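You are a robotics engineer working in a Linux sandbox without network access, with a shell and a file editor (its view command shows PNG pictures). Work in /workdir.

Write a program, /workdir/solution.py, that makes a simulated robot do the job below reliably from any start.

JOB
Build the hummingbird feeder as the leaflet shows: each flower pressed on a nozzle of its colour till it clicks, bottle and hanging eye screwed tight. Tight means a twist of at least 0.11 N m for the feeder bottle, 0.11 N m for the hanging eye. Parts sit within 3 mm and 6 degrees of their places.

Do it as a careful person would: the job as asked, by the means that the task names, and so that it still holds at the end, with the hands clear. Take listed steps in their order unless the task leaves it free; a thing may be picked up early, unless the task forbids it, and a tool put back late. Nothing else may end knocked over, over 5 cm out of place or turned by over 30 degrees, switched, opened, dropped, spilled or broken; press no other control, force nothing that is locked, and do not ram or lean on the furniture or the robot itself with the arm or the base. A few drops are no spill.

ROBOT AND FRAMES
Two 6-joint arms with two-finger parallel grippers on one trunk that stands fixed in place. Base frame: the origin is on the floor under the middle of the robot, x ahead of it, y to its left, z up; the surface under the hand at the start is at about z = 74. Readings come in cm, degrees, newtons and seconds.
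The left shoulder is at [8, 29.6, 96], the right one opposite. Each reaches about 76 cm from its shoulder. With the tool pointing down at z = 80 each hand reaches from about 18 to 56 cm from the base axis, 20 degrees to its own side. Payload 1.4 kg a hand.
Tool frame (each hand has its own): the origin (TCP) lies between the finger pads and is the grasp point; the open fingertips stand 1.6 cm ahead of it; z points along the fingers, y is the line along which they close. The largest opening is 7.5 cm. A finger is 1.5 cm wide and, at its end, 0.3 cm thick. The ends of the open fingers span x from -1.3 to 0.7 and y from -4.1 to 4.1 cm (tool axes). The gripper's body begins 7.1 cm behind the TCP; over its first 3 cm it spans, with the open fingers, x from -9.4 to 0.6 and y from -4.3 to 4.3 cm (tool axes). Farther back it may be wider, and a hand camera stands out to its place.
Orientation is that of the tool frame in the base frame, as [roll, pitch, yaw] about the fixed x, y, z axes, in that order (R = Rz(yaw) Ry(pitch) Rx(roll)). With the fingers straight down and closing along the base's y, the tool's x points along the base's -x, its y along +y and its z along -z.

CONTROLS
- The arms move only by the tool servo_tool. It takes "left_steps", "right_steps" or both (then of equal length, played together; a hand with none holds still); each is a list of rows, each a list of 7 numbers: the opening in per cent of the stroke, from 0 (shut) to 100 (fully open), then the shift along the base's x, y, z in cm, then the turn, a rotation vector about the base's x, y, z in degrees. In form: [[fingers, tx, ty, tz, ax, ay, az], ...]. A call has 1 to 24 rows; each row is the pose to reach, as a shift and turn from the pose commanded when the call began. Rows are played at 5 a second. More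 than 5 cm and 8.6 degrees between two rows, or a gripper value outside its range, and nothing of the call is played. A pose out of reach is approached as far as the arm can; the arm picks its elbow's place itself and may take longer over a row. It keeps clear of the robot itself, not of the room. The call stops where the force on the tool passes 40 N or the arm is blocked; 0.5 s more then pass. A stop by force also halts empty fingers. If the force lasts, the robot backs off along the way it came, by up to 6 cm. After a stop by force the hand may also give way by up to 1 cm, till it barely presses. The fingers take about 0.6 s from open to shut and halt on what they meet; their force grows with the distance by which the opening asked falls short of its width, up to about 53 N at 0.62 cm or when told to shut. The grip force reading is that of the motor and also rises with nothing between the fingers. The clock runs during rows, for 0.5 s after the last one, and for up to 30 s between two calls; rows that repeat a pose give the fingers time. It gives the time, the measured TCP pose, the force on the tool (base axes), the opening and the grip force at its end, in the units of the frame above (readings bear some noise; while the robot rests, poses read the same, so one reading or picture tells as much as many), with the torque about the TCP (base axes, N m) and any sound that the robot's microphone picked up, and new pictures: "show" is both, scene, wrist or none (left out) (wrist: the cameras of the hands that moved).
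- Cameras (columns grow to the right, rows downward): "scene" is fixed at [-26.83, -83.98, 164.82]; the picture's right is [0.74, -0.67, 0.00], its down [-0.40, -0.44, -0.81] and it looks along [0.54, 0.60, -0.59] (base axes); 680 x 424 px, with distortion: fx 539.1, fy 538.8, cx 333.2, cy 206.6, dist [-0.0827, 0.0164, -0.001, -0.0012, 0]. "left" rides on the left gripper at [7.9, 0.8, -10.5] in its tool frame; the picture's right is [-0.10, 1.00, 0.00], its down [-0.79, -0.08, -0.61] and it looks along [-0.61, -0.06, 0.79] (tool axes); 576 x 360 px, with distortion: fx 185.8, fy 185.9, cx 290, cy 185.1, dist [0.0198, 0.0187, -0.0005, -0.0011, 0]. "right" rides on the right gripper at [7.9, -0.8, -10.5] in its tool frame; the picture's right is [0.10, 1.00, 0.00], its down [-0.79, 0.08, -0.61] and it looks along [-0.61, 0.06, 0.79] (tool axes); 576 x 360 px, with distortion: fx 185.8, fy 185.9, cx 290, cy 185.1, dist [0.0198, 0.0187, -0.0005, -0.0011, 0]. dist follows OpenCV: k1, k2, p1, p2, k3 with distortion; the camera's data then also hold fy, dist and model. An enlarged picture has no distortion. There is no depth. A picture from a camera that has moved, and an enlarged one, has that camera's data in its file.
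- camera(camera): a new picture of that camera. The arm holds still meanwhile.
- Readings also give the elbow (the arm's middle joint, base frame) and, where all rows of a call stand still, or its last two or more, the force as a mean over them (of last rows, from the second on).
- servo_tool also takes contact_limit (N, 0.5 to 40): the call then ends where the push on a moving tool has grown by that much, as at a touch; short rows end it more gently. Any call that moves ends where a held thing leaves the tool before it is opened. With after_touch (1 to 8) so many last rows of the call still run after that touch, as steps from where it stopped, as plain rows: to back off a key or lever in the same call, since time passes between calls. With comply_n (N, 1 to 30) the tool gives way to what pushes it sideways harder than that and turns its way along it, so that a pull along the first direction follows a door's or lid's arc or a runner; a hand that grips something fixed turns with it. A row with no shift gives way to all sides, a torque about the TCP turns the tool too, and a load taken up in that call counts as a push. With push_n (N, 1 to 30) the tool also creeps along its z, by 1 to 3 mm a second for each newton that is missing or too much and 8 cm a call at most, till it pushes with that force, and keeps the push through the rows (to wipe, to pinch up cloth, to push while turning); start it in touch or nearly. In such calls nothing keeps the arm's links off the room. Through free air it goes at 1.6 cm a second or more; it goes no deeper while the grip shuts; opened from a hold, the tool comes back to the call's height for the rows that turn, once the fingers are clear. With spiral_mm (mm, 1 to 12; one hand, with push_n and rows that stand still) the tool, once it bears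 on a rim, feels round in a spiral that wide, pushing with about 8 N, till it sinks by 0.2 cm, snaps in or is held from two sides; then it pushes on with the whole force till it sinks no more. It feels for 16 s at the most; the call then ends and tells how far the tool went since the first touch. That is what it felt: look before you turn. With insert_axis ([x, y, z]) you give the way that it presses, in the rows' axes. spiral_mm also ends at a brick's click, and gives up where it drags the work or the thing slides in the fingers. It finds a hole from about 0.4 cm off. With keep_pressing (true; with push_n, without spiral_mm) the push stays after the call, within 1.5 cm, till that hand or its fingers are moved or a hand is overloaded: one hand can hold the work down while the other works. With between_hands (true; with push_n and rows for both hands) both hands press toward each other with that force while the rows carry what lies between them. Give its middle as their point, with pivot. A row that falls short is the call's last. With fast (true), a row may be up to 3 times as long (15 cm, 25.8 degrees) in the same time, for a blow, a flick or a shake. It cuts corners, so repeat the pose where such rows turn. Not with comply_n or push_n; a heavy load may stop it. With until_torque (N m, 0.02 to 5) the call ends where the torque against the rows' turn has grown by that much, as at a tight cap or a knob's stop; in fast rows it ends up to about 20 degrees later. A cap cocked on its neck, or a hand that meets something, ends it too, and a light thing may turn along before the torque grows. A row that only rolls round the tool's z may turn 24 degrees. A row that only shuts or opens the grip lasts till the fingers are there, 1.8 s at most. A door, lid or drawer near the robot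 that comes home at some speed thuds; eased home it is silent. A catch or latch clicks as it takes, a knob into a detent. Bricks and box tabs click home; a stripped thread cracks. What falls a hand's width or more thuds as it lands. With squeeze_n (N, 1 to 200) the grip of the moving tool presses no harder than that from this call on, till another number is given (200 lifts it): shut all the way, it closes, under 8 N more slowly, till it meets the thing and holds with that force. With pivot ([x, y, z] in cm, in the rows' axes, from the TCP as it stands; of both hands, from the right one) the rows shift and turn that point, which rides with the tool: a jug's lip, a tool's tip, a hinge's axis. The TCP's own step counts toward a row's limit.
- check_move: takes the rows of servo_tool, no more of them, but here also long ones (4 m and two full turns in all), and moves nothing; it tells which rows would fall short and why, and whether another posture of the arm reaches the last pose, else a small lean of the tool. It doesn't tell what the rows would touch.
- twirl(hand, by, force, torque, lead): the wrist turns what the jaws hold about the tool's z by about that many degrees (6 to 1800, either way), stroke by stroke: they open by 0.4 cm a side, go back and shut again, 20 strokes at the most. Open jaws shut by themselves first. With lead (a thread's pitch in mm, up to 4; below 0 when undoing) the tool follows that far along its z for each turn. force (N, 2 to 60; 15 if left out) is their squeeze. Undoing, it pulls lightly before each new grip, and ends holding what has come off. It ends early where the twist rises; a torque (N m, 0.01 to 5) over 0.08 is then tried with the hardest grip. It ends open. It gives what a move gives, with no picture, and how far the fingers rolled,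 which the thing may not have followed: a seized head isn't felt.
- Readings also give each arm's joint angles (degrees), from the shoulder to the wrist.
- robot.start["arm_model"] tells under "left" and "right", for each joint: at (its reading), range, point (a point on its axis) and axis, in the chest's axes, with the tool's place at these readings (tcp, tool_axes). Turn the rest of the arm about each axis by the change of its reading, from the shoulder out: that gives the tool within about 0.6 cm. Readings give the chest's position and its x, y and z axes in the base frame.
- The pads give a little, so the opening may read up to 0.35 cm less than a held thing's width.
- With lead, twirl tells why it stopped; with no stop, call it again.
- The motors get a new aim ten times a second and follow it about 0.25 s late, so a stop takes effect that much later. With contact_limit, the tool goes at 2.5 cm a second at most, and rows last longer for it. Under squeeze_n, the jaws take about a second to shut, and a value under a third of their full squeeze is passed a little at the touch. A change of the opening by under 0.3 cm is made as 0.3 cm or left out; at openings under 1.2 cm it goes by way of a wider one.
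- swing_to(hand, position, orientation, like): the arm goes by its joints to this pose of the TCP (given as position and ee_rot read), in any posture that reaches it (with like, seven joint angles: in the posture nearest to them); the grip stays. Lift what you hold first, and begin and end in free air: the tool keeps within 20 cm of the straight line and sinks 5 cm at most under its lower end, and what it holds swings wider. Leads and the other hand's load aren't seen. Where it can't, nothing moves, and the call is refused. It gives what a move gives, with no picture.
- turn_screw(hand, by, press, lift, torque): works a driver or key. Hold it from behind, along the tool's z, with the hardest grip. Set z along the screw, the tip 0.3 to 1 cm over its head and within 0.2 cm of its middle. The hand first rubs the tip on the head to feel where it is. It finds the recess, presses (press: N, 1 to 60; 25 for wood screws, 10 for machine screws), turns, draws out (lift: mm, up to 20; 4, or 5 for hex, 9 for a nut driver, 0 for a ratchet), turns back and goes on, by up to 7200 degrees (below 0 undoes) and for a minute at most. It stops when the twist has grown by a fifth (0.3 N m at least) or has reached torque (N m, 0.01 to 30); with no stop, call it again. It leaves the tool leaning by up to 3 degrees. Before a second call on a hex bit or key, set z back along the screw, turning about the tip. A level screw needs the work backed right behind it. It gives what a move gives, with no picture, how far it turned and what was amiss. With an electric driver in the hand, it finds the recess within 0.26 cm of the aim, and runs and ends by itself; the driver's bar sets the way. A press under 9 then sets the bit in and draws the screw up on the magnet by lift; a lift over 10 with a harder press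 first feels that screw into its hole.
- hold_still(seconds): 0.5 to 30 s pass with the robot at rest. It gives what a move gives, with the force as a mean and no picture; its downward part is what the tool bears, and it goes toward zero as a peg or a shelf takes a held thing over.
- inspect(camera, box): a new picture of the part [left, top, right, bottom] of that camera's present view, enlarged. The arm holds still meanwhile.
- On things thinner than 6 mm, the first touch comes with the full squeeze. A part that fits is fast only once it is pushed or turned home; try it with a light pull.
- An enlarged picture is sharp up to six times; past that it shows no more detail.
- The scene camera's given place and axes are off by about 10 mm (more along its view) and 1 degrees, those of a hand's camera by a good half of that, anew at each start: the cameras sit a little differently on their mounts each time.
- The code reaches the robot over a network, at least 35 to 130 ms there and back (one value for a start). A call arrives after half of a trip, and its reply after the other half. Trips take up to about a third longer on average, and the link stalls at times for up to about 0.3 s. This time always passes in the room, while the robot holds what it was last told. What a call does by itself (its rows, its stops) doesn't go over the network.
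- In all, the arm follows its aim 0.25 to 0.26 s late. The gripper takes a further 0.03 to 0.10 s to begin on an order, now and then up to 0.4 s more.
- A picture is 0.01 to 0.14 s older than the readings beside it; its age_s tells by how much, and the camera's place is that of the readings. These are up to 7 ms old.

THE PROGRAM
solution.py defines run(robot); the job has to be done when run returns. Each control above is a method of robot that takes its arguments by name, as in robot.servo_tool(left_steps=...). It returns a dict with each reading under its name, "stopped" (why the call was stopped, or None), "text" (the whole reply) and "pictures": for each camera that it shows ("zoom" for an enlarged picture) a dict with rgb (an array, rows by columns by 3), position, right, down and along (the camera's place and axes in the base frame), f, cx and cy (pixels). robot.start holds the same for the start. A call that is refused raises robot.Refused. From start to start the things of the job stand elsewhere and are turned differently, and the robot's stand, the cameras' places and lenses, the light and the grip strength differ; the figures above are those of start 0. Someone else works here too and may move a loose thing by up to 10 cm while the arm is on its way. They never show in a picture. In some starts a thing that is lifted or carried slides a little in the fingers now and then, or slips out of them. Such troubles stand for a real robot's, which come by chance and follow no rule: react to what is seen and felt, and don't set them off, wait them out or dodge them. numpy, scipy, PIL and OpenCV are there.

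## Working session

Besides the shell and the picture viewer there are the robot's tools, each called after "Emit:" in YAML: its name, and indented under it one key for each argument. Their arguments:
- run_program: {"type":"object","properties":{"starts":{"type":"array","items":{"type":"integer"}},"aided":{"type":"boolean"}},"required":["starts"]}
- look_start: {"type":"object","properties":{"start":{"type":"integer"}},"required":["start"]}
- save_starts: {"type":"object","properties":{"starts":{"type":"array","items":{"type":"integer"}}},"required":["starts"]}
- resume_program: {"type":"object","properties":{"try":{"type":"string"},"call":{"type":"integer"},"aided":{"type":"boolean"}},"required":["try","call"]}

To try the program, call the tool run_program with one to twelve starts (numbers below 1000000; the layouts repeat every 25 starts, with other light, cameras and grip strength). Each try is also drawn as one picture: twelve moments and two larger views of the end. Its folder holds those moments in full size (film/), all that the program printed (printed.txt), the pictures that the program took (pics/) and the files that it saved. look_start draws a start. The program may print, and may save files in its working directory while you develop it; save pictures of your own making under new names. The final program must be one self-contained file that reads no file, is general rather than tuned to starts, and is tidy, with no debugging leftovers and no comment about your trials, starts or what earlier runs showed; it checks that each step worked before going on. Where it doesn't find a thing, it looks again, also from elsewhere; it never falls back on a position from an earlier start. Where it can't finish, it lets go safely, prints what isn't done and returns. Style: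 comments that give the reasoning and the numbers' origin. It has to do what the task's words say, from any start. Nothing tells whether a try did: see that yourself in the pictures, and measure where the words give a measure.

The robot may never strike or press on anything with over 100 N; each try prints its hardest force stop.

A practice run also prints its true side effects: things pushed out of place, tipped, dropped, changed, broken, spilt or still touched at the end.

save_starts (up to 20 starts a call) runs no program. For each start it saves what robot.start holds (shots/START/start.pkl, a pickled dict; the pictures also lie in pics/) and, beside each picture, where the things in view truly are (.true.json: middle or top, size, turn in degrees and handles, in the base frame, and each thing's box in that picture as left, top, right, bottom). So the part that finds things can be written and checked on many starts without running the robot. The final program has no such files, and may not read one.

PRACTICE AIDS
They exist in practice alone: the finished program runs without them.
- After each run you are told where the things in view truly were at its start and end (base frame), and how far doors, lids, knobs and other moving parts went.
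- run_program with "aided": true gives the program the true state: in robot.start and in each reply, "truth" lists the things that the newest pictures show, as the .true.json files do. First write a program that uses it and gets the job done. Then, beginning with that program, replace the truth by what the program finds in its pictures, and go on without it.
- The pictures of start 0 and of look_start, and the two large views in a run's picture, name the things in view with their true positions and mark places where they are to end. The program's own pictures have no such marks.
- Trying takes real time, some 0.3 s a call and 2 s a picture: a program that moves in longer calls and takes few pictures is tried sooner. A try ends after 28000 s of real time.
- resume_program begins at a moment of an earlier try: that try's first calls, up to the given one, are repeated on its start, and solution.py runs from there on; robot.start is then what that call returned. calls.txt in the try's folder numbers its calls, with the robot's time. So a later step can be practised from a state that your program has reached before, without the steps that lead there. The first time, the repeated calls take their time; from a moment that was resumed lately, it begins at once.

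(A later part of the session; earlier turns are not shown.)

```bash
cd /workdir && cat src/00_head.py src/10_geometry.py src/20_shapes.py
```

```text
"""Build the hummingbird feeder as its leaflet shows.

The order is: basin, cover, three yellow and three white flowers, bottle, rain hood, ant cup and
hanging eye. The arms are soft, and their readings and the cameras' places are off by more than
the parts' fits allow. So the parts' outlines are fitted to the pictures, and one Kalman filter
learns from these fits both where the parts are and what is wrong with arms and cameras.

Every step is checked: a flower by its click, a stacked part by the height at which it is seen,
a screwed part by that height and by the twist that it takes. After a failure the hands let go,
all parts are found anew and the step is tried in another way.
"""

import contextlib
import itertools

import cv2
import numpy as np
from scipy import ndimage
from scipy.spatial import ConvexHull
from scipy.spatial.transform import Rotation

TABLE_Z = 74.0
UP = np.array([0.0, 0.0, 1.0])


class Trouble(Exception):
    """A step did not work; the text says what was seen or felt."""


class Blocked(Trouble):
    """A move through what was taken for free air ended far from its aim."""


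class Gone(Trouble):
    """A part was searched for from everywhere, in vain."""


# ---------------------------------------------------------------- geometry
# Lengths are in cm, angles in degrees; a pose is a 4 x 4 matrix.

def rot(vector):
    return cv2.Rodrigues(np.radians(np.asarray(vector, float)))[0]


def rotvec(R):
    return np.degrees(Rotation.from_matrix(R).as_rotvec())


def rx(angle):
    return rot([angle, 0, 0])


def ry(angle):
    return rot([0, angle, 0])


def rz(angle):
    return rot([0, 0, angle])


def pose(place=(0, 0, 0), R=np.eye(3)):
    T = np.eye(4)
    T[:3, :3], T[:3, 3] = R, place
    return T


def inverse(T):
    return pose(-T[:3, :3].T @ T[:3, 3], T[:3, :3].T)


def apply(T, points):
    return np.asarray(points, float) @ T[:3, :3].T + T[:3, 3]


def shifted(T, shift):
    return pose(T[:3, 3] + shift, T[:3, :3])


def nudged(T, change, about=(0, 0, 0)):
    """T shifted by change[:3] and turned by change[3:] round its own point `about`."""
    R = rot(change[3:]) @ T[:3, :3]
    return pose(apply(T, about) + change[:3] - R @ about, R)


def change_between(A, B, about=(0, 0, 0)):
    """The change for which nudged(A, change, about) is B."""
    return np.r_[apply(B, about) - apply(A, about), rotvec(B[:3, :3] @ A[:3, :3].T)]


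def length(vector):
    return np.linalg.norm(vector, axis=-1)


def unit(vector):
    return vector / (length(vector)[..., None] + 1e-12)


def heading(vector):
    return np.degrees(np.arctan2(vector[1], vector[0]))


def angle_between(a, b):
    return np.degrees(np.arccos(np.clip(unit(a) @ unit(b), -1, 1)))


def turn_onto(a, b):
    """The shortest rotation that takes direction a to direction b."""
    return rot(unit(np.cross(a, b)) * angle_between(a, b))


def grid(*axes):
    return np.stack(np.meshgrid(*axes, indexing='ij'), -1).reshape(-1, len(axes))


def circle(radius, z, count):
    t = np.arange(count) * 2 * np.pi / count
    return np.c_[radius * np.cos(t), radius * np.sin(t), np.full(count, z)]


def slopes(function, x, step=0.01):
    """The Jacobian of function at x, with the elements of x along the last axis."""
    here = function(x)
    return np.stack([(function(x + step * e) - here) / step for e in np.eye(len(x))], -1)


# -------------------------------------------------------------- kinematics
# Link lengths and joint ranges are those of robot.start["arm_model"]. The six joints are
# counted as yaw, shoulder, elbow, wrist pitch, wrist side and roll.

SIDE = {'left': 1, 'right': -1}
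UPPER_ARM, FOREARM, WRIST_LINK = 26.4, np.array([24.5, 0, 6.0]), 7.4
WRIST_TO_TCP = np.array([4.4, 0, 16.63])
STRAIGHT_ELBOW = np.degrees(np.arctan2(FOREARM[2], FOREARM[0]))
# Near straight, the elbow gains almost no reach and has to move far for every millimetre.
JOINT_LOW = np.array([-110, -88, STRAIGHT_ELBOW + 14, -88, -88, -118])
JOINT_HIGH = np.array([110, 118, 175, 88, 88, 118])
DOWN = np.diag([-1.0, 1.0, -1.0])


def arm_foot(side):
    """The point of the arm's yaw axis at the shoulder's height."""
    return np.array([6.0, 30.0 * SIDE[side], 96.0])


def skeleton(side, q):
    """The places of shoulder, elbow and both wrist joints, and the tool's pose."""
    R = rz(q[0])
    shoulder = arm_foot(side) + 2 * R[:, 0]
    elbow = shoulder + R @ ry(q[1]) @ UP * UPPER_ARM
    pitch = elbow + R @ ry(q[1] + q[2] - 90) @ FOREARM
    R = R @ ry(q[1] + q[2] + q[3] - 180)
    wrist = pitch - WRIST_LINK * R[:, 2]
    R = R @ rx(q[4]) @ rz(q[5]) @ DOWN
    return np.array([shoulder, elbow, pitch, wrist]), pose(wrist + R @ WRIST_TO_TCP, R)


def forward(side, q):
    return skeleton(side, q)[1]


def joints_for(side, T):
    """The joint angles for a tool pose; beyond its reach the arm comes out straight."""
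    wrist = apply(T, -WRIST_TO_TCP) - arm_foot(side)
    yaw = heading(wrist)
    M = rz(-yaw) @ T[:3, :3] @ DOWN
    lean, roll = np.arctan2(M[0, 2], M[2, 2]), np.arctan2(M[1, 0], M[1, 1])
    out = np.hypot(wrist[0], wrist[1]) - 2 + WRIST_LINK * np.sin(lean)
    up = wrist[2] + WRIST_LINK * np.cos(lean)
    fore = length(FOREARM)
    bend = np.arccos(np.clip((out ** 2 + up ** 2 - UPPER_ARM ** 2 - fore ** 2) / (2 * UPPER_ARM * fore), -1, 1))
    shoulder = np.arctan2(out, up) - np.arctan2(fore * np.sin(bend), UPPER_ARM + fore * np.cos(bend))
    shoulder, bend, lean, aside, roll = np.degrees([shoulder, bend, lean, np.arcsin(np.clip(-M[1, 2], -1, 1)), roll])
    elbow = bend + STRAIGHT_ELBOW
    return np.array([yaw, shoulder, elbow, lean + 180 - shoulder - elbow, aside, roll])


def highest(q):
    """The joints' upper ends; towards full stretch, the wrist's pitch comes to its end at a lower reading."""
    return JOINT_HIGH - [0, 0, 0, 0.25 * max(0, 70 - q[2]), 0, 0]


def leeway(q):
    """How far the joint nearest to an end of its range is from that end; the elbow counts half."""
    return (np.minimum(q - JOINT_LOW, highest(q) - q) * [1, 1, 0.5, 1, 1, 1]).min()


def hand_axes(azimuth, tilt=0):
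    """Tool axes with the fingers closing level, tilted from straight down towards `azimuth`.

    The hand's camera is on the side opposite to `azimuth`, so a positive tilt lowers it.
    """
    return rz(azimuth) @ ry(-tilt) @ DOWN


# ------------------------------------------------------------------ shapes

GROUND, RED, YELLOW, WHITE, GREEN, DARK_GREEN, PINK, ORANGE, BROWN, DARK, UNKNOWN = range(11)
# How each colour differs from the grey table in the three channels of View.tints.
TINT = np.array([[0, 0, 0], [.5, .25, 0], [.1, .42, .1], [.01, .02, .19], [-.24, .02, -.08],
                 [-.32, .02, -.3], [.06, .02, .13], [.38, .35, 0], [.15, .17, -.04], [0, 0, -.15], [0, 0, 0]])


class Lathe:
    """A solid of revolution, given by its (radius, height) profile."""

    def __init__(self, colour, profile, T=np.eye(4)):
        self.colour, self.profile, self.T, self.back = colour, np.array(profile, float), T, inverse(T)
        r, z = self.profile.T
        self.middle = apply(T, [0, 0, (z.min() + z.max()) / 2])
        self.radius = np.hypot(r.max(), np.ptp(z) / 2) + 0.01

    def cast(self, origin, rays):
        """The distance along each ray to the surface (infinite where it misses), and the normal there."""
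        o, d = apply(self.back, origin), rays @ self.T[:3, :3]
        (r0, z0), (dr, dz) = self.profile[:-1].T, np.diff(self.profile, axis=0).T
        flat = np.abs(dz) < 1e-6
        slope = dr / np.where(flat, 1, dz)
        e, g = r0 + slope * (o[2] - z0), slope * d[:, 2:]
        dd, od, oo = (d[:, :2] ** 2).sum(1)[:, None], (d[:, :2] @ o[:2])[:, None], o[:2] @ o[:2]
        a, b, c = dd - g * g, od - e * g, oo - e * e
        best = np.full(a.shape, np.inf)
        with np.errstate(all='ignore'):
            root = np.sqrt(b * b - a * c)
            for t in ((-b - root) / a, (-b + root) / a):
                t = np.where(flat, (z0 - o[2]) / d[:, 2:], t)
                share = np.where(flat, (np.sqrt(oo + t * (2 * od + t * dd)) - r0) / dr, (o[2] + t * d[:, 2:] - z0) / dz)
                best = np.where((share >= 0) & (share <= 1) & (t > 0), np.minimum(best, t), best)
        t, face = best.min(1), best.argmin(1)
        out = unit((o + np.minimum(t, 1e3)[:, None] * d) * [1, 1, 0])
        normals = unit(out * dz[face, None] - UP * dr[face, None])
        return t, (normals * -np.sign((normals * d).sum(1, keepdims=True))) @ self.T[:3, :3].T

    def contours(self, origin, spacing):
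        """Points and directions of all lines that may show as edges from `origin`."""
        o, points, directions = apply(self.back, origin), [], []
        for r, z in np.unique(self.profile[self.profile[:, 0] > 0.01].round(6), axis=0):
            ring = circle(r, z, int(np.clip(2 * np.pi * r / spacing, 12, 110)))
            points.append(ring)
            directions.append(np.cross(UP, ring) / r)
        for (r0, z0), (r1, z1) in zip(self.profile, self.profile[1:]):
            if abs(z1 - z0) < 0.15:
                continue
            cosine = (r0 + (r1 - r0) / (z1 - z0) * (o[2] - z0)) / max(length(o[:2]), 1e-6)
            for sign in (1, -1) if abs(cosine) < 1 else ():
                out = rz(heading(o) + sign * np.degrees(np.arccos(cosine)))[:, 0]
                line = along(out * r0 + UP * z0, out * r1 + UP * z1, spacing)
                points.append(line[0])
                directions.append(line[1])
        return apply(self.T, np.vstack(points)), np.vstack(directions) @ self.T[:3, :3].T


class Block:
    """A convex solid, given by its corners."""

    def __init__(self, colour, corners):
        self.colour, self.corners = colour, np.array(corners, float)
        hull = ConvexHull(self.corners)
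        self.planes = hull.equations
        self.edges = {tuple(sorted(np.delete(face, k))) for i, face in enumerate(hull.simplices) for k in range(3)
                      if self.planes[i, :3] @ self.planes[hull.neighbors[i, k], :3] < 0.9999}
        self.middle = self.corners.mean(0)
        self.radius = length(self.corners - self.middle).max()

    def cast(self, origin, rays):
        rate = rays @ self.planes[:, :3].T + 1e-12
        t = -(self.planes[:, :3] @ origin + self.planes[:, 3]) / rate
        entries = np.where(rate < 0, t, -np.inf)
        enter, leave = entries.max(1), np.where(rate > 0, t, np.inf).min(1)
        return np.where((enter < leave) & (enter > 0), enter, np.inf), self.planes[entries.argmax(1), :3]

    def contours(self, origin, spacing):
        lines = [along(*self.corners[list(edge)], spacing) for edge in sorted(self.edges)]
        return [np.vstack(part) for part in zip(*lines)]


def along(a, b, spacing):
    """Evenly spaced points between a and b, each with the line's direction."""
    count = int(np.clip(length(b - a) / spacing, 1, 25))
    return a + ((np.arange(count) + 0.5) / count)[:, None] * (b - a), np.tile(unit(b - a), (count, 1))


def cast(bodies, origin, rays):
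    """Distance, colour and tint of what each ray meets first among (solids, pose) bodies."""
    distance, colour, facing = np.full(len(rays), np.inf), np.full(len(rays), GROUND), np.ones(len(rays))
    for solids, T in bodies:
        o, d = apply(inverse(T), origin), rays @ T[:3, :3]
        for solid in solids:
            v = solid.middle - o
            near = np.flatnonzero(v @ v - np.maximum(d @ v, 0) ** 2 < solid.radius ** 2)
            if len(near):
                t, normals = solid.cast(o, d[near])
                nearer = t < distance[near]
                hit = near[nearer]
                distance[hit], colour[hit], facing[hit] = t[nearer], solid.colour, normals[nearer] @ T[2, :3]
    # Most light comes from above: an upright face gets about 60 % of what a level one gets.
    shade = np.where(np.isin(colour, (GROUND, DARK, PINK, GREEN, DARK_GREEN)), 0, np.clip(facing, 0, 1) - 1)
    return distance, colour, TINT[colour] + np.outer(shade, [0, 0, 0.14])


def cylinder(colour, r, z0, z1, T=np.eye(4)):
    return Lathe(colour, [(0, z0), (r, z0), (r, z1), (0, z1)], T)


def rod(a, b, r):
    return cylinder(UNKNOWN, r, -r / 2, length(b - a) + r / 2, pose(a, turn_onto(UP, b - a)))


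class Part:
    """One kind of part: what it looks like and what room it takes.

    Its frame has z along its axis and the origin in the middle of its foot as it sits in the
    feeder. `bulk` lists (radius, bottom, top) of cylinders that enclose it, and `period` is the
    turn about its axis after which it looks the same (0 for a round part).
    """

    def __init__(self, name, colour, solids, bulk, period=0):
        self.name, self.colour, self.solids, self.bulk, self.period = name, colour, solids, np.array(bulk), period
        self.radius, self.height = self.bulk[:, 0].max(), self.bulk[:, 2].max()
        r, z0, z1 = self.bulk.T
        self.middle = UP * np.average((z0 + z1) / 2, weights=r * (z1 - z0))
        self.skin = np.vstack([circle(r, z, int(6 + 3 * r)) for r, z0, z1 in bulk
                               for z in np.linspace(z0, z1, int(2 + (z1 - z0) / 2))])


def flower_part(name, colour):
    arc = np.radians(np.linspace(-86, 86, 9))
    petal = np.array([(0, 0, 1.46)] + [(.915 + .74 * np.cos(t), .74 * np.sin(t), z) for t in arc for z in (1.58, 2.03)])
    solids = [cylinder(colour, .9, 0, 1.46), cylinder(ORANGE, .355, 1.46, 1.85)]
    solids += [Block(colour, petal @ rz(72 * k).T) for k in range(5)]
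    return Part(name, colour, solids, [(.9, 0, 1.46), (1.65, 1.46, 2.03)], 72)


def nozzle_place(k):
    """Where nozzle k stands on the cover; even ones are yellow, odd ones white."""
    return rz(60 * k) @ [4.795, 0, 0] + UP * .4


# The sizes of the kit's parts, measured in enlarged pictures.
PERCH = [(8.42 + .2 * np.cos(t), 1.25 + .2 * np.sin(t)) for t in np.linspace(0, 2 * np.pi, 9)]
NOZZLE = [(1.13, 0), (.39, 0), (.39, .67), (.25, .86), (0, .86)]
BASIN = Part('basin', RED,
             [Lathe(RED, [(6.33, 2.62), (5.93, 2.62), (4.5, .38), (1.6, .38), (1.6, 5.42), (0, 5.42)]),
              Lathe(RED, PERCH),
              Lathe(GROUND, [(4.8, 0), (6.32, 2.61)])],  # from outside the bowl looks as grey as the table
             [(8.65, 0, 1.45), (6.35, 0, 2.6), (1.6, 0, 5.42)])
COVER = Part('cover', RED,
             [Lathe(RED, [(1.77, 0), (6.45, 0), (6.45, .28), (2.23, .28), (2.23, 1.72), (1.77, 1.72), (1.77, 0)]),
              *[Lathe((YELLOW, WHITE)[k % 2], NOZZLE, pose(nozzle_place(k))) for k in range(6)]],
             [(6.45, 0, .4), (2.25, 0, 1.75)], 120)
YELLOW_FLOWER, WHITE_FLOWER = flower_part('yellow flower', YELLOW), flower_part('white flower', WHITE)
BOTTLE = Part('bottle', PINK,
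              [cylinder(WHITE, 2.21, 0, 1.42), cylinder(WHITE, .41, 12, 16.6),
               Lathe(PINK, [(1.8, 1.42), (2.81, 3.2), (2.81, 10.4), (1.2, 12), (0, 12)])],
              [(2.25, 0, 2.3), (2.8, 2.3, 11), (2, 11, 12), (.4, 12, 16.6)])
HOOD = Part('hood', RED, [Lathe(RED, [(0, 1.8), (6.2, 0), (6.2, .2), (1.36, 2.1), (1.36, 3.33), (0, 3.33)])],
            [(6.2, 0, .7), (4.8, 0, 1.4), (3, 0, 2), (1.35, 0, 3.36)])
CUP = Part('ant cup', GREEN,
           [Lathe(GREEN, [(0, 0), (2.23, 0), (2.23, 1.88), (1.9, 1.88)]), Lathe(GREEN, [(.78, 1.9), (.44, 1.9)]),
            Lathe(DARK_GREEN, [(1.9, 1.88), (1.9, .3), (.78, .3), (.78, 1.9)]),
            Lathe(DARK_GREEN, [(.44, 1.9), (.44, 0)])],
           [(2.23, 0, 1.95)])
RING = [(.7, -.39), (1.4, -.39), (1.4, .39), (.7, .39), (.7, -.39)]
EYE = Part('hanging eye', WHITE,
           [Lathe(WHITE, [(.39, 0), (1.2, 0), (1.2, 1.04), (.93, 1.48), (0, 1.48)]), Lathe(DARK, [(0, 0), (.39, 0)]),
            Lathe(WHITE, RING, pose([0, 0, 2.67], ry(90)))],
           [(1.3, 0, 3.99)], 180)
# Not part of the kit: a dish with a white ball in it, to be left alone and not taken for a white part.
BALL = [(1.67 * np.sin(t), 2.3 - 1.67 * np.cos(t)) for t in np.linspace(0, np.pi, 9)]
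DISH = Part('dish', BROWN,
            [Lathe(BROWN, [(1.8, 0), (3, 1.2), (3.55, 2.8), (3.3, 2.8), (2.7, 1.3), (0, .5)]), Lathe(WHITE, BALL)],
            [(3.7, 0, 4)])

# Cuts through a finger in the tool frame, as its own camera shows it: z, thickness, x of the
# back edge. The front face is flat.
FINGER_CUTS = np.array([(1.52, .27, -.7), (-.5, .62, -2.32), (-1.24, .75, -2.75), (-3.3, 1.62, -3.97), (-5.6, 3.3, -9)])
FINGER_FRONT = .46
PALM = Block(UNKNOWN, grid([-9.4, .6], [-4.6, 4.6], [-14, -7.1]))
CAMERA_PLACE = np.array([7.9, 0, -10.5])
# The plate that carries both arms, measured in the scene picture.
PLATFORM = Block(UNKNOWN, grid([-8, 17.8], [-43.5, 43.5], [82, 87.5]))


def finger_corners(cuts, gap, sign):
    return [(x, sign * (gap / 2 + y), z) for z, thick, back in cuts
            for x, y in ((FINGER_FRONT, 0), (FINGER_FRONT, thick), (back, 0), (back, .3 * thick))]


def finger_solids(gap):
    return [Block(colour, finger_corners(FINGER_CUTS[rows], gap, sign)) for sign in (1, -1)
            for colour, rows in ((DARK, slice(0, 3)), (DARK, slice(2, 4)), (UNKNOWN, slice(3, 5)))]


def finger_points(gap):
    z = [-5.6, -4.4, -3.3, -2.2, -1.24, -.5, .2, .9, 1.52]
    cuts = np.array([np.interp(z, FINGER_CUTS[::-1, 0], column[::-1]) for column in FINGER_CUTS.T]).T
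    return np.vstack([finger_corners(cuts, gap, sign) for sign in (1, -1)])


# Balls (x, y, z, radius in the tool frame) that enclose palm, wrist, camera and camera stalk.
PALM_SPOTS = grid(np.linspace(-8.3, -.5, 5), np.linspace(-3.4, 3.4, 5), [-8.3, -10.3, -12.3])
HAND_BALLS = np.array([(*spot, 1.3) for spot in PALM_SPOTS]
                      + [(-4.4, 0, z, 3.6) for z in (-14, -16.6)]
                      + [(*CAMERA_PLACE + [0, y, 0], 1.7) for y in (-.8, .8)]
                      + [(x, 0, -12, 1.2) for x in (1.5, 3.5, 5.5)])
```

```bash
cd /workdir && cat src/50_arm.py
```

```text
# -------------------------------------------------------------------- arms

FULL_GAP = 7.5
EMPTY_GAP = 0.35  # half of the thinnest place that is gripped, the eye's ring
# N m per radian, from the force readings against the joints' lag behind their commands.
JOINT_STIFFNESS = np.array([80, 80, 80, 10, 10, 10])
# What may be wrong in an arm's readings, as (usual value, deviation): the joints' zeros, the
# seat of its foot, the seat of the gripper, sag under its own weight, and a rest that changes
# with the posture. Together they make the 2 to 6 degrees that the readings are said to be off.
ARM_ERRORS = np.array([(0, 2.2)] * 6
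                      + [(0, .8), (0, .8), (0, .6), (-.4, 1), (-1.3, 1), (0, 1)]
                      + [(.1, .15), (0, .15), (-.35, .15), (0, .5), (-.3, .5), (0, .5)]
                      + [(.3, .4), (.3, .4), (.5, .6), (.4, .5)]
                      + [(0, .1)] * 3 + [(0, .25)] * 3)
# The play in the gears, as the hand's camera shows it: yaw and shoulder trail their readings by this much.
BACKLASH = np.array([.15, .055, 0, 0, 0, 0])
# How far friction usually holds each joint behind its command, from the readings of free moves.
SLACK = np.array([.3, .85, .42, .38, .28, .35])
# The soft arm swings on after a sudden halt, so the last row of a fine move is split in these shares.
EASING = (.55, .82, .95)


class Arm:
    """One arm: where its tool truly is, and moves that allow for the joints' friction.

    A joint comes to rest behind its command by its `slack`, in the `way` it last moved, so that
    much is added to every command. Rows are relative to the last command, which cannot be read
    and is lost at a stop; so each move through free air corrects both `command` and `slack`.
    """

    def __init__(self, robot, beliefs, side):
        self.robot, self.beliefs, self.side = robot, beliefs, side
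        self.own = beliefs.add(ARM_ERRORS[:, 1], ARM_ERRORS[:, 0])
        self.foot = pose(arm_foot(side) - 6 * UP)
        self.way, self.lag = np.zeros(6), Beliefs()
        self.command_error, self.slack_error = self.lag.add([.4] * 3 + [.8] * 3), self.lag.add([.22] * 6)
        self.opening, self.held, self.width = FULL_GAP, None, 0.0
        self.home = False  # whether the held part is, or may be, fast on the feeder
        self.refuge = None  # the place in free air from which the tool has gone straight into close quarters
        self.command = self.aim = self.q = self.joints_read(robot.start)
        self.gap, self.twist = robot.start[side + '_finger_gap'], 0.0
        mount = inverse(forward(side, self.q)) @ picture_pose(robot.start['pictures'][side])
        self.camera = Camera(beliefs, side, self, mount, 0.5, 0.6)

    def joints_read(self, reply):
        turn = Rotation.from_euler('xyz', reply[self.side + '_ee_rot'], degrees=True).as_matrix()
        return joints_for(self.side, pose(reply[self.side + '_position'], turn))

    def read(self, reply, ways=0):
        """Take in a reply; `ways` are the signs of those joints' last moves that took up all play."""
        q = self.joints_read(reply)
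        q = np.clip(np.where(ways, q - ways, self.q), q - BACKLASH, q + BACKLASH)
        moved = length(q - self.q)
        keep = np.exp(-moved / 30) * (0.85 if moved > 0.2 else 1)
        self.beliefs.fade(self.own[22:], keep, (1 - keep ** 2) * np.diag(ARM_ERRORS[22:, 1] ** 2))
        # The last centimetre or two of reach that the readings show may not be there in truth.
        stretch = 0.06 * (min(q[2], 55) - min(self.q[2], 55)) * rz(q[0])[:, 0]
        self.beliefs.fade(self.own[22:25], 1, np.outer(stretch, stretch))
        # Sag and friction change with the load on the joints.
        keep = np.exp(-moved / 60)
        self.lag.fade(self.slack_error, keep, (1 - keep ** 2) * 0.22 ** 2 * np.eye(6))
        self.lag.fade(self.command_error, 1, (0.0015 * moved + 0.025) ** 2 * np.eye(6))
        self.q, self.gap, self.twist = q, reply[self.side + '_finger_gap'], reply[self.side + '_torque'][2]
        self.home = self.home or 'snap' in (reply.get('heard') or '')

    @property
    def slack(self):
        return np.clip(SLACK + self.lag.x[self.slack_error], 0.05, 1.6)

    def numbers(self):
        return self.own

    def pose(self, x=None, q=None):
        """The true pose of the tool at the joint readings q."""
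        errors, q = (self.beliefs.x if x is None else x)[self.own], self.q if q is None else q
        places, tool = skeleton(self.side, q)
        levers = (apply(tool, [-4, 0, -9.5]) - places) @ rz(q[0]) / 30
        q = q + errors[:6] + np.r_[0, errors[18:22] * [*levers[:3, 0], -levers[3, 1]], 0]
        T = self.foot @ pose(errors[6:9], rot(errors[9:12])) @ inverse(self.foot) @ forward(self.side, q)
        return nudged(T @ pose(errors[12:15], rot(errors[15:18])), errors[22:])

    @property
    def place(self):
        return self.pose()[:3, 3]

    def joints(self, T, rounds=2, most_lean=10):
        """The joint readings at which the tool truly has the pose T.

        High up or far out, wrist or elbow come to their ends; a steep tool then leans out a little, to keep its place.
        """
        q = joints_for(self.side, T)
        for _ in range(rounds):
            q = joints_for(self.side, T @ inverse(self.pose(q=q)) @ forward(self.side, q))
        for _ in range(most_lean):
            if q[3] > highest(q)[3] - 2 or (q[2] < JOINT_LOW[2] and T[2, 2] < -0.7):
                T = nudged(T, np.r_[0, 0, 0, -rz(q[0])[:, 1]])
                q = joints_for(self.side, T @ inverse(self.pose(q=q)) @ forward(self.side, q))
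        return q

    def bearing(self, point):
        return heading(point[:2] - self.foot[:2, 3])

    def distance(self, point):
        return length(point[..., :2] - self.foot[:2, 3])

    def bodies(self, with_links):
        solids = [(finger_solids(self.gap) + [PALM], self.pose())]
        if with_links:
            T = self.pose()
            chain = [self.foot[:3, 3] - 3 * UP, *skeleton(self.side, self.q)[0], apply(T, [-4.4, 0, -10])]
            links = [rod(a, b, 4.5) for a, b in zip(chain, chain[1:])]
            solids.append((links + [rod(apply(T, [0, 0, -12]), apply(T, CAMERA_PLACE), 1.8)], np.eye(4)))
        return solids

    def send(self, poses, ways=0, **options):
        """Play commanded poses as rows, in as many calls as it takes."""
        for first in range(0, len(poses), 24):
            start, batch = forward(self.side, self.command), poses[first:first + 24]
            rows = [[100 * self.opening / FULL_GAP, *change_between(start, T).tolist()] for T in batch]
            try:
                reply = self.robot.servo_tool(**{self.side + '_steps': rows}, **options)
            except self.robot.Refused as refusal:
                self.aim = self.q
                raise Trouble(f'a move of the {self.side} hand was refused: {refusal}') from refusal
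            self.read(reply, ways)
            self.command = joints_for(self.side, batch[-1])
            if reply['stopped'] or 'out of reach' in reply['text']:
                self.lag.fade(self.command_error, 1, np.eye(6))
            if reply['stopped']:
                self.command, self.aim, self.way = self.q, self.q, np.zeros(6)
                # Whatever stopped the arm may also hold it further off its readings than usual.
                self.beliefs.fade(self.own[22:], 1, np.diag(5 * ARM_ERRORS[22:, 1]) ** 2)
            if self.held is not None and (self.gap < EMPTY_GAP or 'left the tool' in (reply['stopped'] or '')):
                self.miss_load()
            if reply['stopped']:
                raise Trouble(f'the {self.side} hand was stopped: {reply["stopped"]}')

    def miss_load(self):
        """The held thing has slipped out. It may still stand between the fingers, so they leave straight upwards."""
        thing, self.held, self.aim = self.held, None, self.q
        thing.lose()
        self.opening = min(FULL_GAP, self.width + 1.2)
        rise = TABLE_Z + thing.part.height + 2.5 - self.place[2]
        if rise > 0:
            self.refuge = self.place + rise * UP
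        raise Trouble(f'the {thing.name} has left the {self.side} hand')

    def follow(self, path, pace=3.5, push=None, eased=False, fast=False):
        """Go through the joint angles in `path`, at most `pace` cm and 7 degrees a row.

        `push` is the force in N with which the tool shall bear down meanwhile; it is 0 for a
        move that may end in a touch and None for one through free air.
        """
        poses, command, run = [forward(self.side, self.command)], self.command, np.zeros(6)
        for q in path:
            way = np.where(np.abs(q - self.aim) > 0.1, np.sign(q - self.aim), self.way)
            run = run * (way == self.way) + np.abs(q - self.aim)
            aim = np.clip(q + way * self.slack + self.strain(q, push), JOINT_LOW - 3, JOINT_HIGH - 0.4)
            poses += self.rows_between(command, aim, pace, 20 if fast else 7)
            command, self.aim, self.way = aim, q, way
        ways = self.way * (run > 0.5)
        end = [nudged(poses[-2], share * change_between(*poses[-2:])) for share in EASING if eased] + [poses[-1]] * 2
        self.send(poses[1:-1] + end, ways, **({'fast': True} if fast else {}))
        if push is None:
            self.aim = self.q
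            self.learn_lag(ways)

    def learn_lag(self, ways):
        """Correct the command and the slack of the joints that moved by where the tool has come to rest."""
        here, command = forward(self.side, self.q), forward(self.side, self.command)
        J = slopes(lambda q: change_between(here, forward(self.side, q)), self.q)
        effect = np.c_[np.eye(6), -J * ways]
        # Even the same move ends 1 mm and 0.15 degrees a joint apart; a joint at rest is anywhere in its slack.
        noise = np.diag([.1] * 3 + [.05] * 3) ** 2 + (J * np.where(ways, .15, 1.5 * self.slack) ** 2) @ J.T
        surprise = change_between(command, forward(self.side, self.q + ways * self.slack))
        # Friction alone keeps the tool within about a cm of where it is expected.
        if length(surprise[:3]) > 1.5 + 2.5 * np.sqrt(self.lag.P[:3, :3].diagonal().max()):
            self.lag.fade(self.command_error, 1, 0.5 * np.eye(6))
            raise Blocked(f'the {self.side} hand was held back by {length(surprise[:3]):.1f} cm')
        self.lag.weigh(effect, surprise, noise)
        self.command = joints_for(self.side, nudged(command, self.lag.x[self.command_error]))
        self.lag.x[self.command_error] = 0

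    def strain(self, q, push):
        """How far each joint's command must lead for a force straight down at the TCP."""
        if not push:
            return 0
        levers = slopes(lambda q: forward(self.side, q)[2, 3], q) * np.degrees(0.01)
        return np.degrees(-push * levers / JOINT_STIFFNESS)

    def rows_between(self, a, b, pace, turn=7):
        count = 1
        while True:
            poses = [forward(self.side, q) for q in np.linspace(a, b, count + 1)]
            steps = np.array([change_between(A, B) for A, B in zip(poses, poses[1:])])
            excess = max(length(steps[:, :3]).max() / pace, length(steps[:, 3:]).max() / turn)
            if excess <= 1:
                return poses[1:]
            count = int(count * excess) + 1

    def line(self, T):
        """Joint readings along the straight way to T."""
        start = self.pose(q=self.aim)
        change = change_between(start, T)
        count = int(1 + max(length(change[:3]) / 2, length(change[3:]) / 10))
        return [self.joints(nudged(start, change * (k + 1) / count)) for k in range(count)]

    def slide(self, T, pace=1.0, push=None, eased=False):
        self.follow(self.line(T), pace, push, eased)

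    def settle(self, T, onward, tolerance=0.12):
        """Come to T with every joint's slack taken up in the way it must move next, along `onward`."""
        for _ in range(4):
            q = self.joints(T)
            way = np.where(self.joints(shifted(T, onward)) >= q, 1, -1)
            self.follow([q - 0.7 * way, q], 1.5, eased=True)
            miss = self.place - T[:3, 3]
            if length(np.cross(miss, unit(onward))) < tolerance and length(miss) < 2.5 * tolerance:
                break

    def descend(self, T, pace=1.0):
        """Go straight to T, where the tool may touch something; what it falls short by is asked for once more."""
        way = unit(T[:3, 3] - self.place)
        self.slide(T, pace, 0, eased=True)
        short = (T[:3, 3] - self.place) @ way
        if short > 0.25:
            self.slide(shifted(T, way * min(short, 0.6)), pace, 0, eased=True)

    def relax(self):
        """Stop pressing on whatever the tool touches."""
        self.follow([self.q], push=0)

    def withdraw(self):
        self.slide(pose(self.refuge, self.pose()[:3, :3]), 1.5)
        self.refuge = None

    def grip(self, opening, **options):
        self.opening = float(np.clip(opening, 0, FULL_GAP))
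        self.send([forward(self.side, self.command)] * 3, **options)
```

```bash
cd /workdir && cat src/60_bench.py src/65_survey.py
```

```text
# ------------------------------------------------- looking and finding room

# About how many cm the hand moves for a degree of each joint.
JOINT_SWEEP = np.array([.8, .7, .55, .4, .3, .2])
# The leaflet stands at the far side of the table, no nearer than this, and leans back by 1 in 2.
LEAFLET_X = 70
# The room to keep on the way from table, platform, things and leaflet. Over the table it is more
# than the small parts are high, in case one has been moved unseen.
WAY_ROOM = np.array([4.5, 2, 2, 0])
# The share of an outline that must lie on edges. A part that is elsewhere gets a quarter at most; one
# that is there gets two thirds or more, but in the shadow of hand or hood only about a half.
CLEAR, FAINT = 0.55, 0.36


class Bench:
    """The robot at its table: what it believes, how it looks, and how it gets about."""

    def __init__(self, robot):
        self.robot, self.beliefs = robot, Beliefs()
        self.left, self.right = self.arms = [Arm(robot, self.beliefs, side) for side in SIDE]
        self.scene = Camera(self.beliefs, 'scene', None, picture_pose(robot.start['pictures']['scene']), 1.2, 1.0)
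        self.lenses = {camera.name: View(robot.start['pictures'][camera.name], camera)
                       for camera in (self.scene, self.left.camera, self.right.camera)}
        parts = [BASIN, COVER, HOOD, BOTTLE, CUP, EYE] + [YELLOW_FLOWER] * 3 + [WHITE_FLOWER] * 3
        self.things = [Thing(self.beliefs, part) for part in parts]
        self.basin, self.cover, self.hood, self.bottle, self.cup, self.eye, *self.flowers = self.things
        self.dish = Thing(self.beliefs, DISH)
        self.things.append(self.dish)
        self.nozzles_told = False  # whether a picture has told the yellow nozzles from the white ones
        self.random = np.random.default_rng(0)

    def other(self, arm):
        return self.right if arm is self.left else self.left

    def family(self, thing):
        """A thing with all that it rests on and all that rests on those, the lowest one first."""
        root = [t for t in [thing] + thing.carriers() if isinstance(t, Thing)][-1]
        return [root] + [t for t in self.things if root in t.carriers()]

    def lens(self, camera):
        """The camera's plain view as it would be now, for working out what it would show."""
        view = self.lenses[camera.name]
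        view.T = camera.pose()
        return view

    def picture(self, camera, points=None):
        """A new picture, enlarged to the given points if there are any."""
        if points is None:
            return View(self.robot.camera(camera=camera.name)['pictures'][camera.name], camera)
        lens = self.lens(camera)
        pixels = np.clip(lens.pixels(points), 0, lens.size)
        # Beyond 6 times, or 32 pixels to the cm, there is no more detail than the shapes have.
        least = max(1 / 6, lens.scale(np.mean(points, 0)) / 32)
        half = lens.size / 2 * np.clip(((np.ptp(pixels, axis=0) + 12) / lens.size).max(), least, 1)
        middle = np.clip((pixels.min(0) + pixels.max(0)) / 2, half, lens.size - half)
        box = np.r_[middle - half, middle + half].astype(int).tolist()
        return View(self.robot.inspect(camera=camera.name, box=box)['pictures']['zoom'], camera)

    def bodies(self, camera, without=()):
        """All that may stand before or behind a thing in that camera's pictures."""
        bodies = [(thing.part.solids, thing.pose()) for thing in self.things if thing.known and thing not in without]
        for arm in self.arms:
            bodies += arm.bodies(with_links=arm is not camera.parent)
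        return bodies + [([PLATFORM], np.eye(4))]

    def match(self, view, thing, seen=None):
        """Fit a thing's outline in a view, within what is believed of both."""
        view.T = view.camera.pose()
        effect, doubt = self.beliefs.doubt(thing, view.camera, thing.about)
        # No single picture is trusted beyond 0.2 mm and a sixth of a pixel, or 0.3 % in depth.
        ray = thing.middle - view.place
        doubt[:3, :3] += np.eye(3) * (0.02 + 0.16 / view.scale(thing.middle)) ** 2 + np.outer(ray, ray) * 0.003 ** 2
        doubt[3:, 3:] += np.eye(3) * 0.2 ** 2
        others = self.bodies(view.camera, [thing])
        return effect, Fit(view, thing.part.solids, thing.about, thing.pose(), doubt, others, seen)

    def measure(self, view, thing, shaded=False):
        """Learn from a thing's outline in a view; false if it is not there."""
        effect, fit = self.match(view, thing)
        shaded = shaded or thing.parent in self.arms or (fit.count > 120 and len(self.family(thing)) > 1)
        if fit.quality < (FAINT if shaded else CLEAR) or fit.surprise > 5.5:
            return False
        self.beliefs.learn(effect, fit)
        return True

    def measure_all(self, view, things):
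        """Measure those things that the view takes in, large ones first; returns those seen."""
        things = [t for t in things
                  if t.known and t.tracked and view.shows(view.pixels(t.middle), -3 * view.scale(t.middle))]
        things.sort(key=lambda t: -t.part.radius * view.scale(t.middle))
        seen = [thing for thing in things if self.measure(view, thing)]
        if self.cover in things and self.cover.parent is self.basin and self.turn_cover(view):
            self.measure(view, self.cover)
        return seen

    def turn_cover(self, view):
        """Set the cover's believed turn by the colours of its nozzles and flowers; true if it was wrong.

        The outline alone fits every 60 degrees, with yellow and white exchanged. What a hand
        hides is known well enough only for its own camera.
        """
        if any(arm is not view.camera.parent and length(arm.place - self.cover.place) < 15 for arm in self.arms):
            return False
        riders, points, colours = [flower for flower in self.flowers if flower.parent is self.cover], [], []
        for k in range(6):
            place, colour = nozzle_place(k), (YELLOW, WHITE)[k % 2]
            taken = any(length((flower.local()[:3, 3] - place)[:2]) < 2 for flower in riders)
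            points += [place + circle(radius, 2.0 * taken, 8) for radius in (0.8, 1.35)] + [place[None] @ rz(30).T]
            colours += [colour] * 8 + [colour if taken else RED] * 8 + [RED]
        turns = np.arange(0, 360, 5)
        points = np.vstack([apply(self.cover.pose() @ pose(R=rz(turn)), np.vstack(points)) for turn in turns])
        pixels, view.T = view.pixels(points), view.camera.pose()
        before = cast(self.bodies(view.camera, [self.cover, *riders]), view.place, unit(points - view.place))[0]
        free = (view.shows(pixels) & (before > length(points - view.place))).reshape(len(turns), -1)
        if free.mean() < 0.45:
            return False
        seen, expected = sample(view.tints, pixels.reshape(len(turns), -1, 2))[..., :2], TINT[colours, :2]
        fits = np.array([contrasts(tints[ok]) @ contrasts(expected[ok]) for tints, ok in zip(seen, free)])
        self.nozzles_told |= fits.max() > 0.6
        if fits.max() < max(0.6, fits[[-1, 0, 1]].max() + 0.12):
            return False
        self.cover.put(self.basin, self.cover.local() @ pose(R=rz(turns[fits.argmax()])), [.08, .08, .05, .3, .3, 4])
        return True

    def look(self, camera, thing):
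        """Measure a thing in a picture that is enlarged to it; false if it is not there."""
        view = self.picture(camera, apply(thing.pose(), thing.about + 1.15 * (thing.part.skin - thing.about)))
        return self.measure(view, thing, thing.part.colour in (WHITE, PINK) and camera is not self.scene)

    def find_fingers(self, arm):
        """Fit the hand's camera to the fingers that it sees; false, with nothing learnt, if they do not fit."""
        hand = Node(self.beliefs, arm, np.eye(4), np.zeros(6))
        before, qualities = (self.beliefs.x.copy(), self.beliefs.P.copy()), []
        for opening in (FULL_GAP, 2.5):
            arm.grip(opening)
            fingers = grid([-3, 1.5], [-opening / 2 - 2.5, opening / 2 + 2.5], [-2, 2])
            view = self.picture(arm.camera, apply(arm.pose(), fingers))
            effect, doubt = self.beliefs.doubt(hand, arm.camera, hand.about)
            doubt += np.diag([0.02] * 3 + [0.1] * 3) ** 2
            fit = Fit(view, finger_solids(arm.gap), hand.about, arm.pose(), doubt, [([PALM], arm.pose())])
            qualities.append(fit.quality)
            if fit.quality > CLEAR:
                self.beliefs.learn(effect, fit)
        # A fit that has only one of the two fingers right gets a little over a half.
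        if min(qualities) > CLEAR and max(qualities) > 0.7:
            return True
        self.beliefs.x, self.beliefs.P = before
        return False

    def obstacles(self, arm, ignore=()):
        """(pose inverse, bulk cylinders) of all that this arm and its load must not touch.

        A lost thing counts at its last place while it is searched for, as it is likely to be near.
        """
        return [(inverse(t.pose()), t.part.bulk) for t in self.things if t not in ignore and arm not in t.carriers()]

    def load(self, arm):
        """Points on all that the arm carries, in its tool frame."""
        back, carried = inverse(arm.pose()), [t for t in self.things if arm in t.carriers()]
        return np.vstack([np.zeros((0, 3))] + [apply(back @ t.pose(), t.part.skin) for t in carried])

    def room(self, arm, T, obstacles, points=np.zeros((0, 3))):
        """How far hand, forearm and more points of the tool frame are from the table, the
        platform, the obstacles and the leaflet."""
        elbow, pitch = skeleton(arm.side, joints_for(arm.side, T))[0][1:3]
        radii = np.r_[HAND_BALLS[:, 3], np.full(7, 4.0), np.zeros(len(points))]
        points = np.vstack([apply(T, HAND_BALLS[:, :3]), np.linspace(elbow, pitch, 7), apply(T, points)])
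        height = points[:, 2] - TABLE_Z
        plate = np.maximum(PLATFORM.corners.min(0) - points, points - PLATFORM.corners.max(0))
        gaps = np.array([height, length(np.maximum(plate, 0)) - 0.5, LEAFLET_X + 0.5 * height - points[:, 0]])
        return np.insert((gaps - radii).min(1), 2, distance_to(obstacles, points, radii))

    def route(self, arm, T, wanted):
        """Joint readings on a way to T that keeps the `wanted` room, or None.

        Where the straight way is barred, trees grow from both ends till they meet (RRT-connect).
        """
        obstacles = self.obstacles(arm)
        points = np.vstack([self.load(arm)] + [finger_points(gap) for gap in (arm.gap, arm.opening or arm.gap)])
        start, goal, ends = arm.q, arm.joints(T), [arm.pose(), T]
        rooms = [self.room(arm, end, obstacles, points) for end in ends]

        def free(q):
            # Near either end, the need grows from the room that this end has.
            here = arm.pose(q=q)
            needs = [room - 0.3 + 0.25 * length(here[:3, 3] - end[:3, 3]) for room, end in zip(rooms, ends)]
            return (self.room(arm, here, obstacles, points) >= np.min([wanted, *needs], 0)).all()

        def steps(a, b):
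            return np.linspace(a, b, int(2 + length((b - a) * JOINT_SWEEP) / 1.5))[1:]

        def grow(tree, target):
            way = min(tree, key=lambda way: length((way[-1] - target) * JOINT_SWEEP))
            for k, q in enumerate(itertools.takewhile(free, steps(way[-1], target))):
                way = way + [q]
                if k % 3 == 2:
                    tree.append(way)
            return way

        trees, halfway = [[[start]], [[goal]]], forward(arm.side, (start + goal) / 2)
        arches = [goal] + [joints_for(arm.side, shifted(halfway, rise * UP)) for rise in (3, 6, 10, 15)]
        for k in range(300):
            anywhere = start + self.random.random() * (goal - start) + self.random.normal(size=6) * min(3 + k, 25)
            target = np.clip(arches[k] if k < len(arches) else anywhere, JOINT_LOW + 1, JOINT_HIGH - 1)
            first = grow(trees[k % 2], target)
            second = grow(trees[1 - k % 2], first[-1])
            if np.allclose(first[-1], second[-1]):
                way = (first + second[::-1])[::-1 if k % 2 else 1]
                for _ in range(40 if k else 0):
                    i, j = sorted(self.random.integers(len(way), size=2))
                    cut = list(steps(way[i], way[j]))
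                    if len(cut) < j - i and all(map(free, cut)):
                        way[i + 1:j + 1] = cut
                return way[2:-1:2] + [goal] if k else [goal]
        return None

    def travel(self, arm, T):
        way = self.route(arm, T, WAY_ROOM) or self.route(arm, T, WAY_ROOM / 2)
        if way is None:
            raise Trouble(f'there is no free way for the {arm.side} hand')
        arm.refuge, back = None, way[-2::-1] + [arm.q]
        try:
            arm.follow(way)
            if length(arm.place - T[:3, 3]) > 2:
                raise Blocked(f'the {arm.side} hand did not get where it should')
        except Blocked:
            arm.follow(back, push=0)
            raise

    def park(self, arm):
        """Out to the side and a little back, clear of the other arm and of the scene camera's view."""
        T = pose([2, 53.5 * SIDE[arm.side], 99], hand_axes(100 * SIDE[arm.side]))
        if length(arm.place - T[:3, 3]) > 3:
            self.travel(arm, T)

    def take_turn(self, arm):
        """Only one arm at a time works over the table."""
        self.park(self.other(arm))


def distance_to(obstacles, points, radii=0.0):
    least = np.inf
    for back, bulk in obstacles:
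        local = apply(back, points)
        out = length(local[:, :2])[:, None] - bulk[:, 0]
        over = np.maximum(bulk[:, 1] - local[:, 2:], local[:, 2:] - bulk[:, 2])
        gaps = np.hypot(np.maximum(out, 0), np.maximum(over, 0)) + np.minimum(np.maximum(out, over), 0)
        least = min(least, (gaps.min(1) - radii).min())
    return least


# ------------------------------------------------------- finding the parts

# Six overlapping patches of the table, each enough for one enlarged picture.
PATCHES = [grid([x - 19, x + 19], [y - 23, y + 23], [TABLE_Z]) for x in (35, 65) for y in (-39, 0, 39)]
# Places from which a hand looks over the table: bearing from the arm's foot (counted outwards),
# distance, height and tilt. The first three take in all that the arm can reach.
LOOKOUTS = [(-40, 36, 97, 5), (-5, 42, 99, 15), (25, 34, 97, 0),
            (-25, 46, 90, 10), (10, 46, 90, 10), (-60, 42, 97, 0), (0, 26, 95, -10), (-15, 56, 90, 25)]


class Survey(Bench):

    def __init__(self, robot):
        super().__init__(robot)
        # The table's ends are not seen; it surely reaches as far to each side as the parts lay at first.
        self.strip = None

    def missing(self):
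        return [thing for thing in self.things if not thing.found and thing is not self.dish]

    def search(self, view, wanted, heaped):
        """Search a view for things of one kind, either on the open table or `heaped` on and against
        other things; returns those that were found."""
        part, found = wanted[0].part, []
        for place in blobs(view, part, apply(wanted[0].rests[-1], part.middle)[2])[:10]:
            # A patch belongs to the thing that was right there, else to one that is missing, else
            # to the nearest one, which someone may have moved by 10 cm.
            claims = {t: length((t.middle - place)[:2]) if t.found else 3.5 for t in wanted if t not in found}
            thing = min(claims, key=claims.get, default=None)
            if thing is None or claims[thing] > 14 or view.scale(place) < (6 if part is EYE else 3.3):
                continue
            family, ray = self.family(thing), unit(place - view.place)
            others, obstacles = self.bodies(view.camera, family), self.obstacles(None, family)
            (distance,), (colour,), _ = cast(others, view.place, ray[None])
            crowded = colour != GROUND or distance_to(obstacles, place[None]) < 0.5
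            if crowded != heaped or colour in (UNKNOWN, DARK) or colour == part.colour != RED:
                continue
            lift = heaped * max(0, view.place[2] + distance * ray[2] - TABLE_Z) * UP
            riders = [(t.part.solids, inverse(thing.pose()) @ t.pose()) for t in family[1:]]
            score, T, rest = max((sighting(view, part, shifted(rest, lift), place, others, riders, 10 if heaped else 2)
                                  for rest in thing.rests), key=lambda sighted: sighted[0])
            # The feeder is like nothing else, but its flowers may have turned with it.
            if score > LEAST_SCORE[part] - 0.3 * bool(riders) - 0.1 * heaped:
                self.adopt(view, thing, T, rest)
                found.append(thing)
        return found

    def adopt(self, view, thing, T, rest):
        """Believe that a thing is where the view seems to show it at T, in a rest unless it may lean on another."""
        upright = abs(rest[2, 2]) > 0.99
        rested = pose(R=rz(heading(T[:3, 0] * rest[0, 0] if upright else T[:3, 2]))) @ rest
        middle = apply(rested, thing.about)
        rested = shifted(rested, view.at_height(view.pixels(apply(T, thing.about)), middle[2]) - middle)
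        family = self.family(thing)
        self.nozzles_told &= self.cover not in family
        if len(family) == 1 and distance_to(self.obstacles(None, family), apply(rested, thing.part.skin)) < 0.5:
            thing.put(None, rested, [10, 10, 1, 10, 10, 20])
        else:
            thing.put(None, rested, on_table(10, 20, upright))
            thing.rests = [min(RESTS[thing.part], key=lambda other: abs(other[2, 2] - rest[2, 2]))]
        effect, fit = self.match(view, thing, T)
        if fit.count:
            self.beliefs.learn(effect, fit)

    def update(self, view, heaped=False):
        """Measure all that a view shows, and search it for what is missing or has been moved."""
        seen = self.measure_all(view, self.things)
        if heaped and self.cover.parent is self.basin:
            self.turn_cover(view)
        for part in LEAST_SCORE:
            loose = self.missing() if heaped else [t for t in self.things if t.parent is None and t not in seen]
            wanted = [thing for thing in loose if thing.part is part]
            if wanted:
                view.T = view.camera.pose()
                seen += self.search(view, wanted, heaped)

    def sweep(self, camera, only_missing=True, heaped=False):
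        """Go over the table with a camera: one plain picture, then patch by patch."""
        if camera is not self.scene:
            self.update(self.picture(camera), heaped)
        for patch in PATCHES:
            lens = self.lens(camera)
            if (self.missing() or not only_missing) and lens.shows(lens.pixels(patch.mean(0))):
                self.update(self.picture(camera, patch), heaped)

    def look_out(self, arm, lookout):
        """Take the hand to a lookout; false if the feeder is in the way there."""
        bearing, distance, z, tilt = lookout
        bearing *= SIDE[arm.side]
        T = pose(arm.foot[:3, 3] * [1, 1, 0] + rz(bearing) @ [distance, 0, z], hand_axes(bearing, tilt))
        if self.room(arm, T, self.obstacles(arm), finger_points(FULL_GAP))[2] < 3:
            return False
        self.take_turn(arm)
        self.travel(arm, T)
        return True

    def survey(self):
        """Find all parts, and with their help the errors of arms and cameras."""
        for arm in self.arms:
            self.park(arm)
        self.sweep(self.scene, only_missing=False)
        for arm in self.arms[::-1]:
            fingers_seen = False
            for lookout in LOOKOUTS[:3]:
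                self.look_out(arm, lookout)
                fingers_seen = fingers_seen or self.find_fingers(arm)
                self.update(self.picture(arm.camera))
            if not fingers_seen:
                raise Trouble(f'the {arm.side} camera does not show its fingers')
        self.hunt()
        sides = np.concatenate([apply(thing.pose(), thing.part.skin)[:, 1] for thing in self.things if thing.known])
        self.strip = sides.min(), sides.max()

    def hunt(self):
        """Look from more and more places until no part is missing; at last also on top of other things."""
        arms = sorted(self.arms, key=lambda arm: -arm.place[0])
        for lookouts, heaped in ((LOOKOUTS[:3], False), (LOOKOUTS[3:], False), (LOOKOUTS, True)):
            for arm in arms:
                for lookout in lookouts:
                    if self.missing() and self.look_out(arm, lookout):
                        self.sweep(arm.camera, heaped=heaped)
                        self.sweep(self.scene, heaped=heaped)
            for thing in self.missing():
                thing.rests = RESTS[thing.part]
        if self.missing():
            raise Gone(f'the {self.missing()[0].name} is nowhere to be seen')
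```

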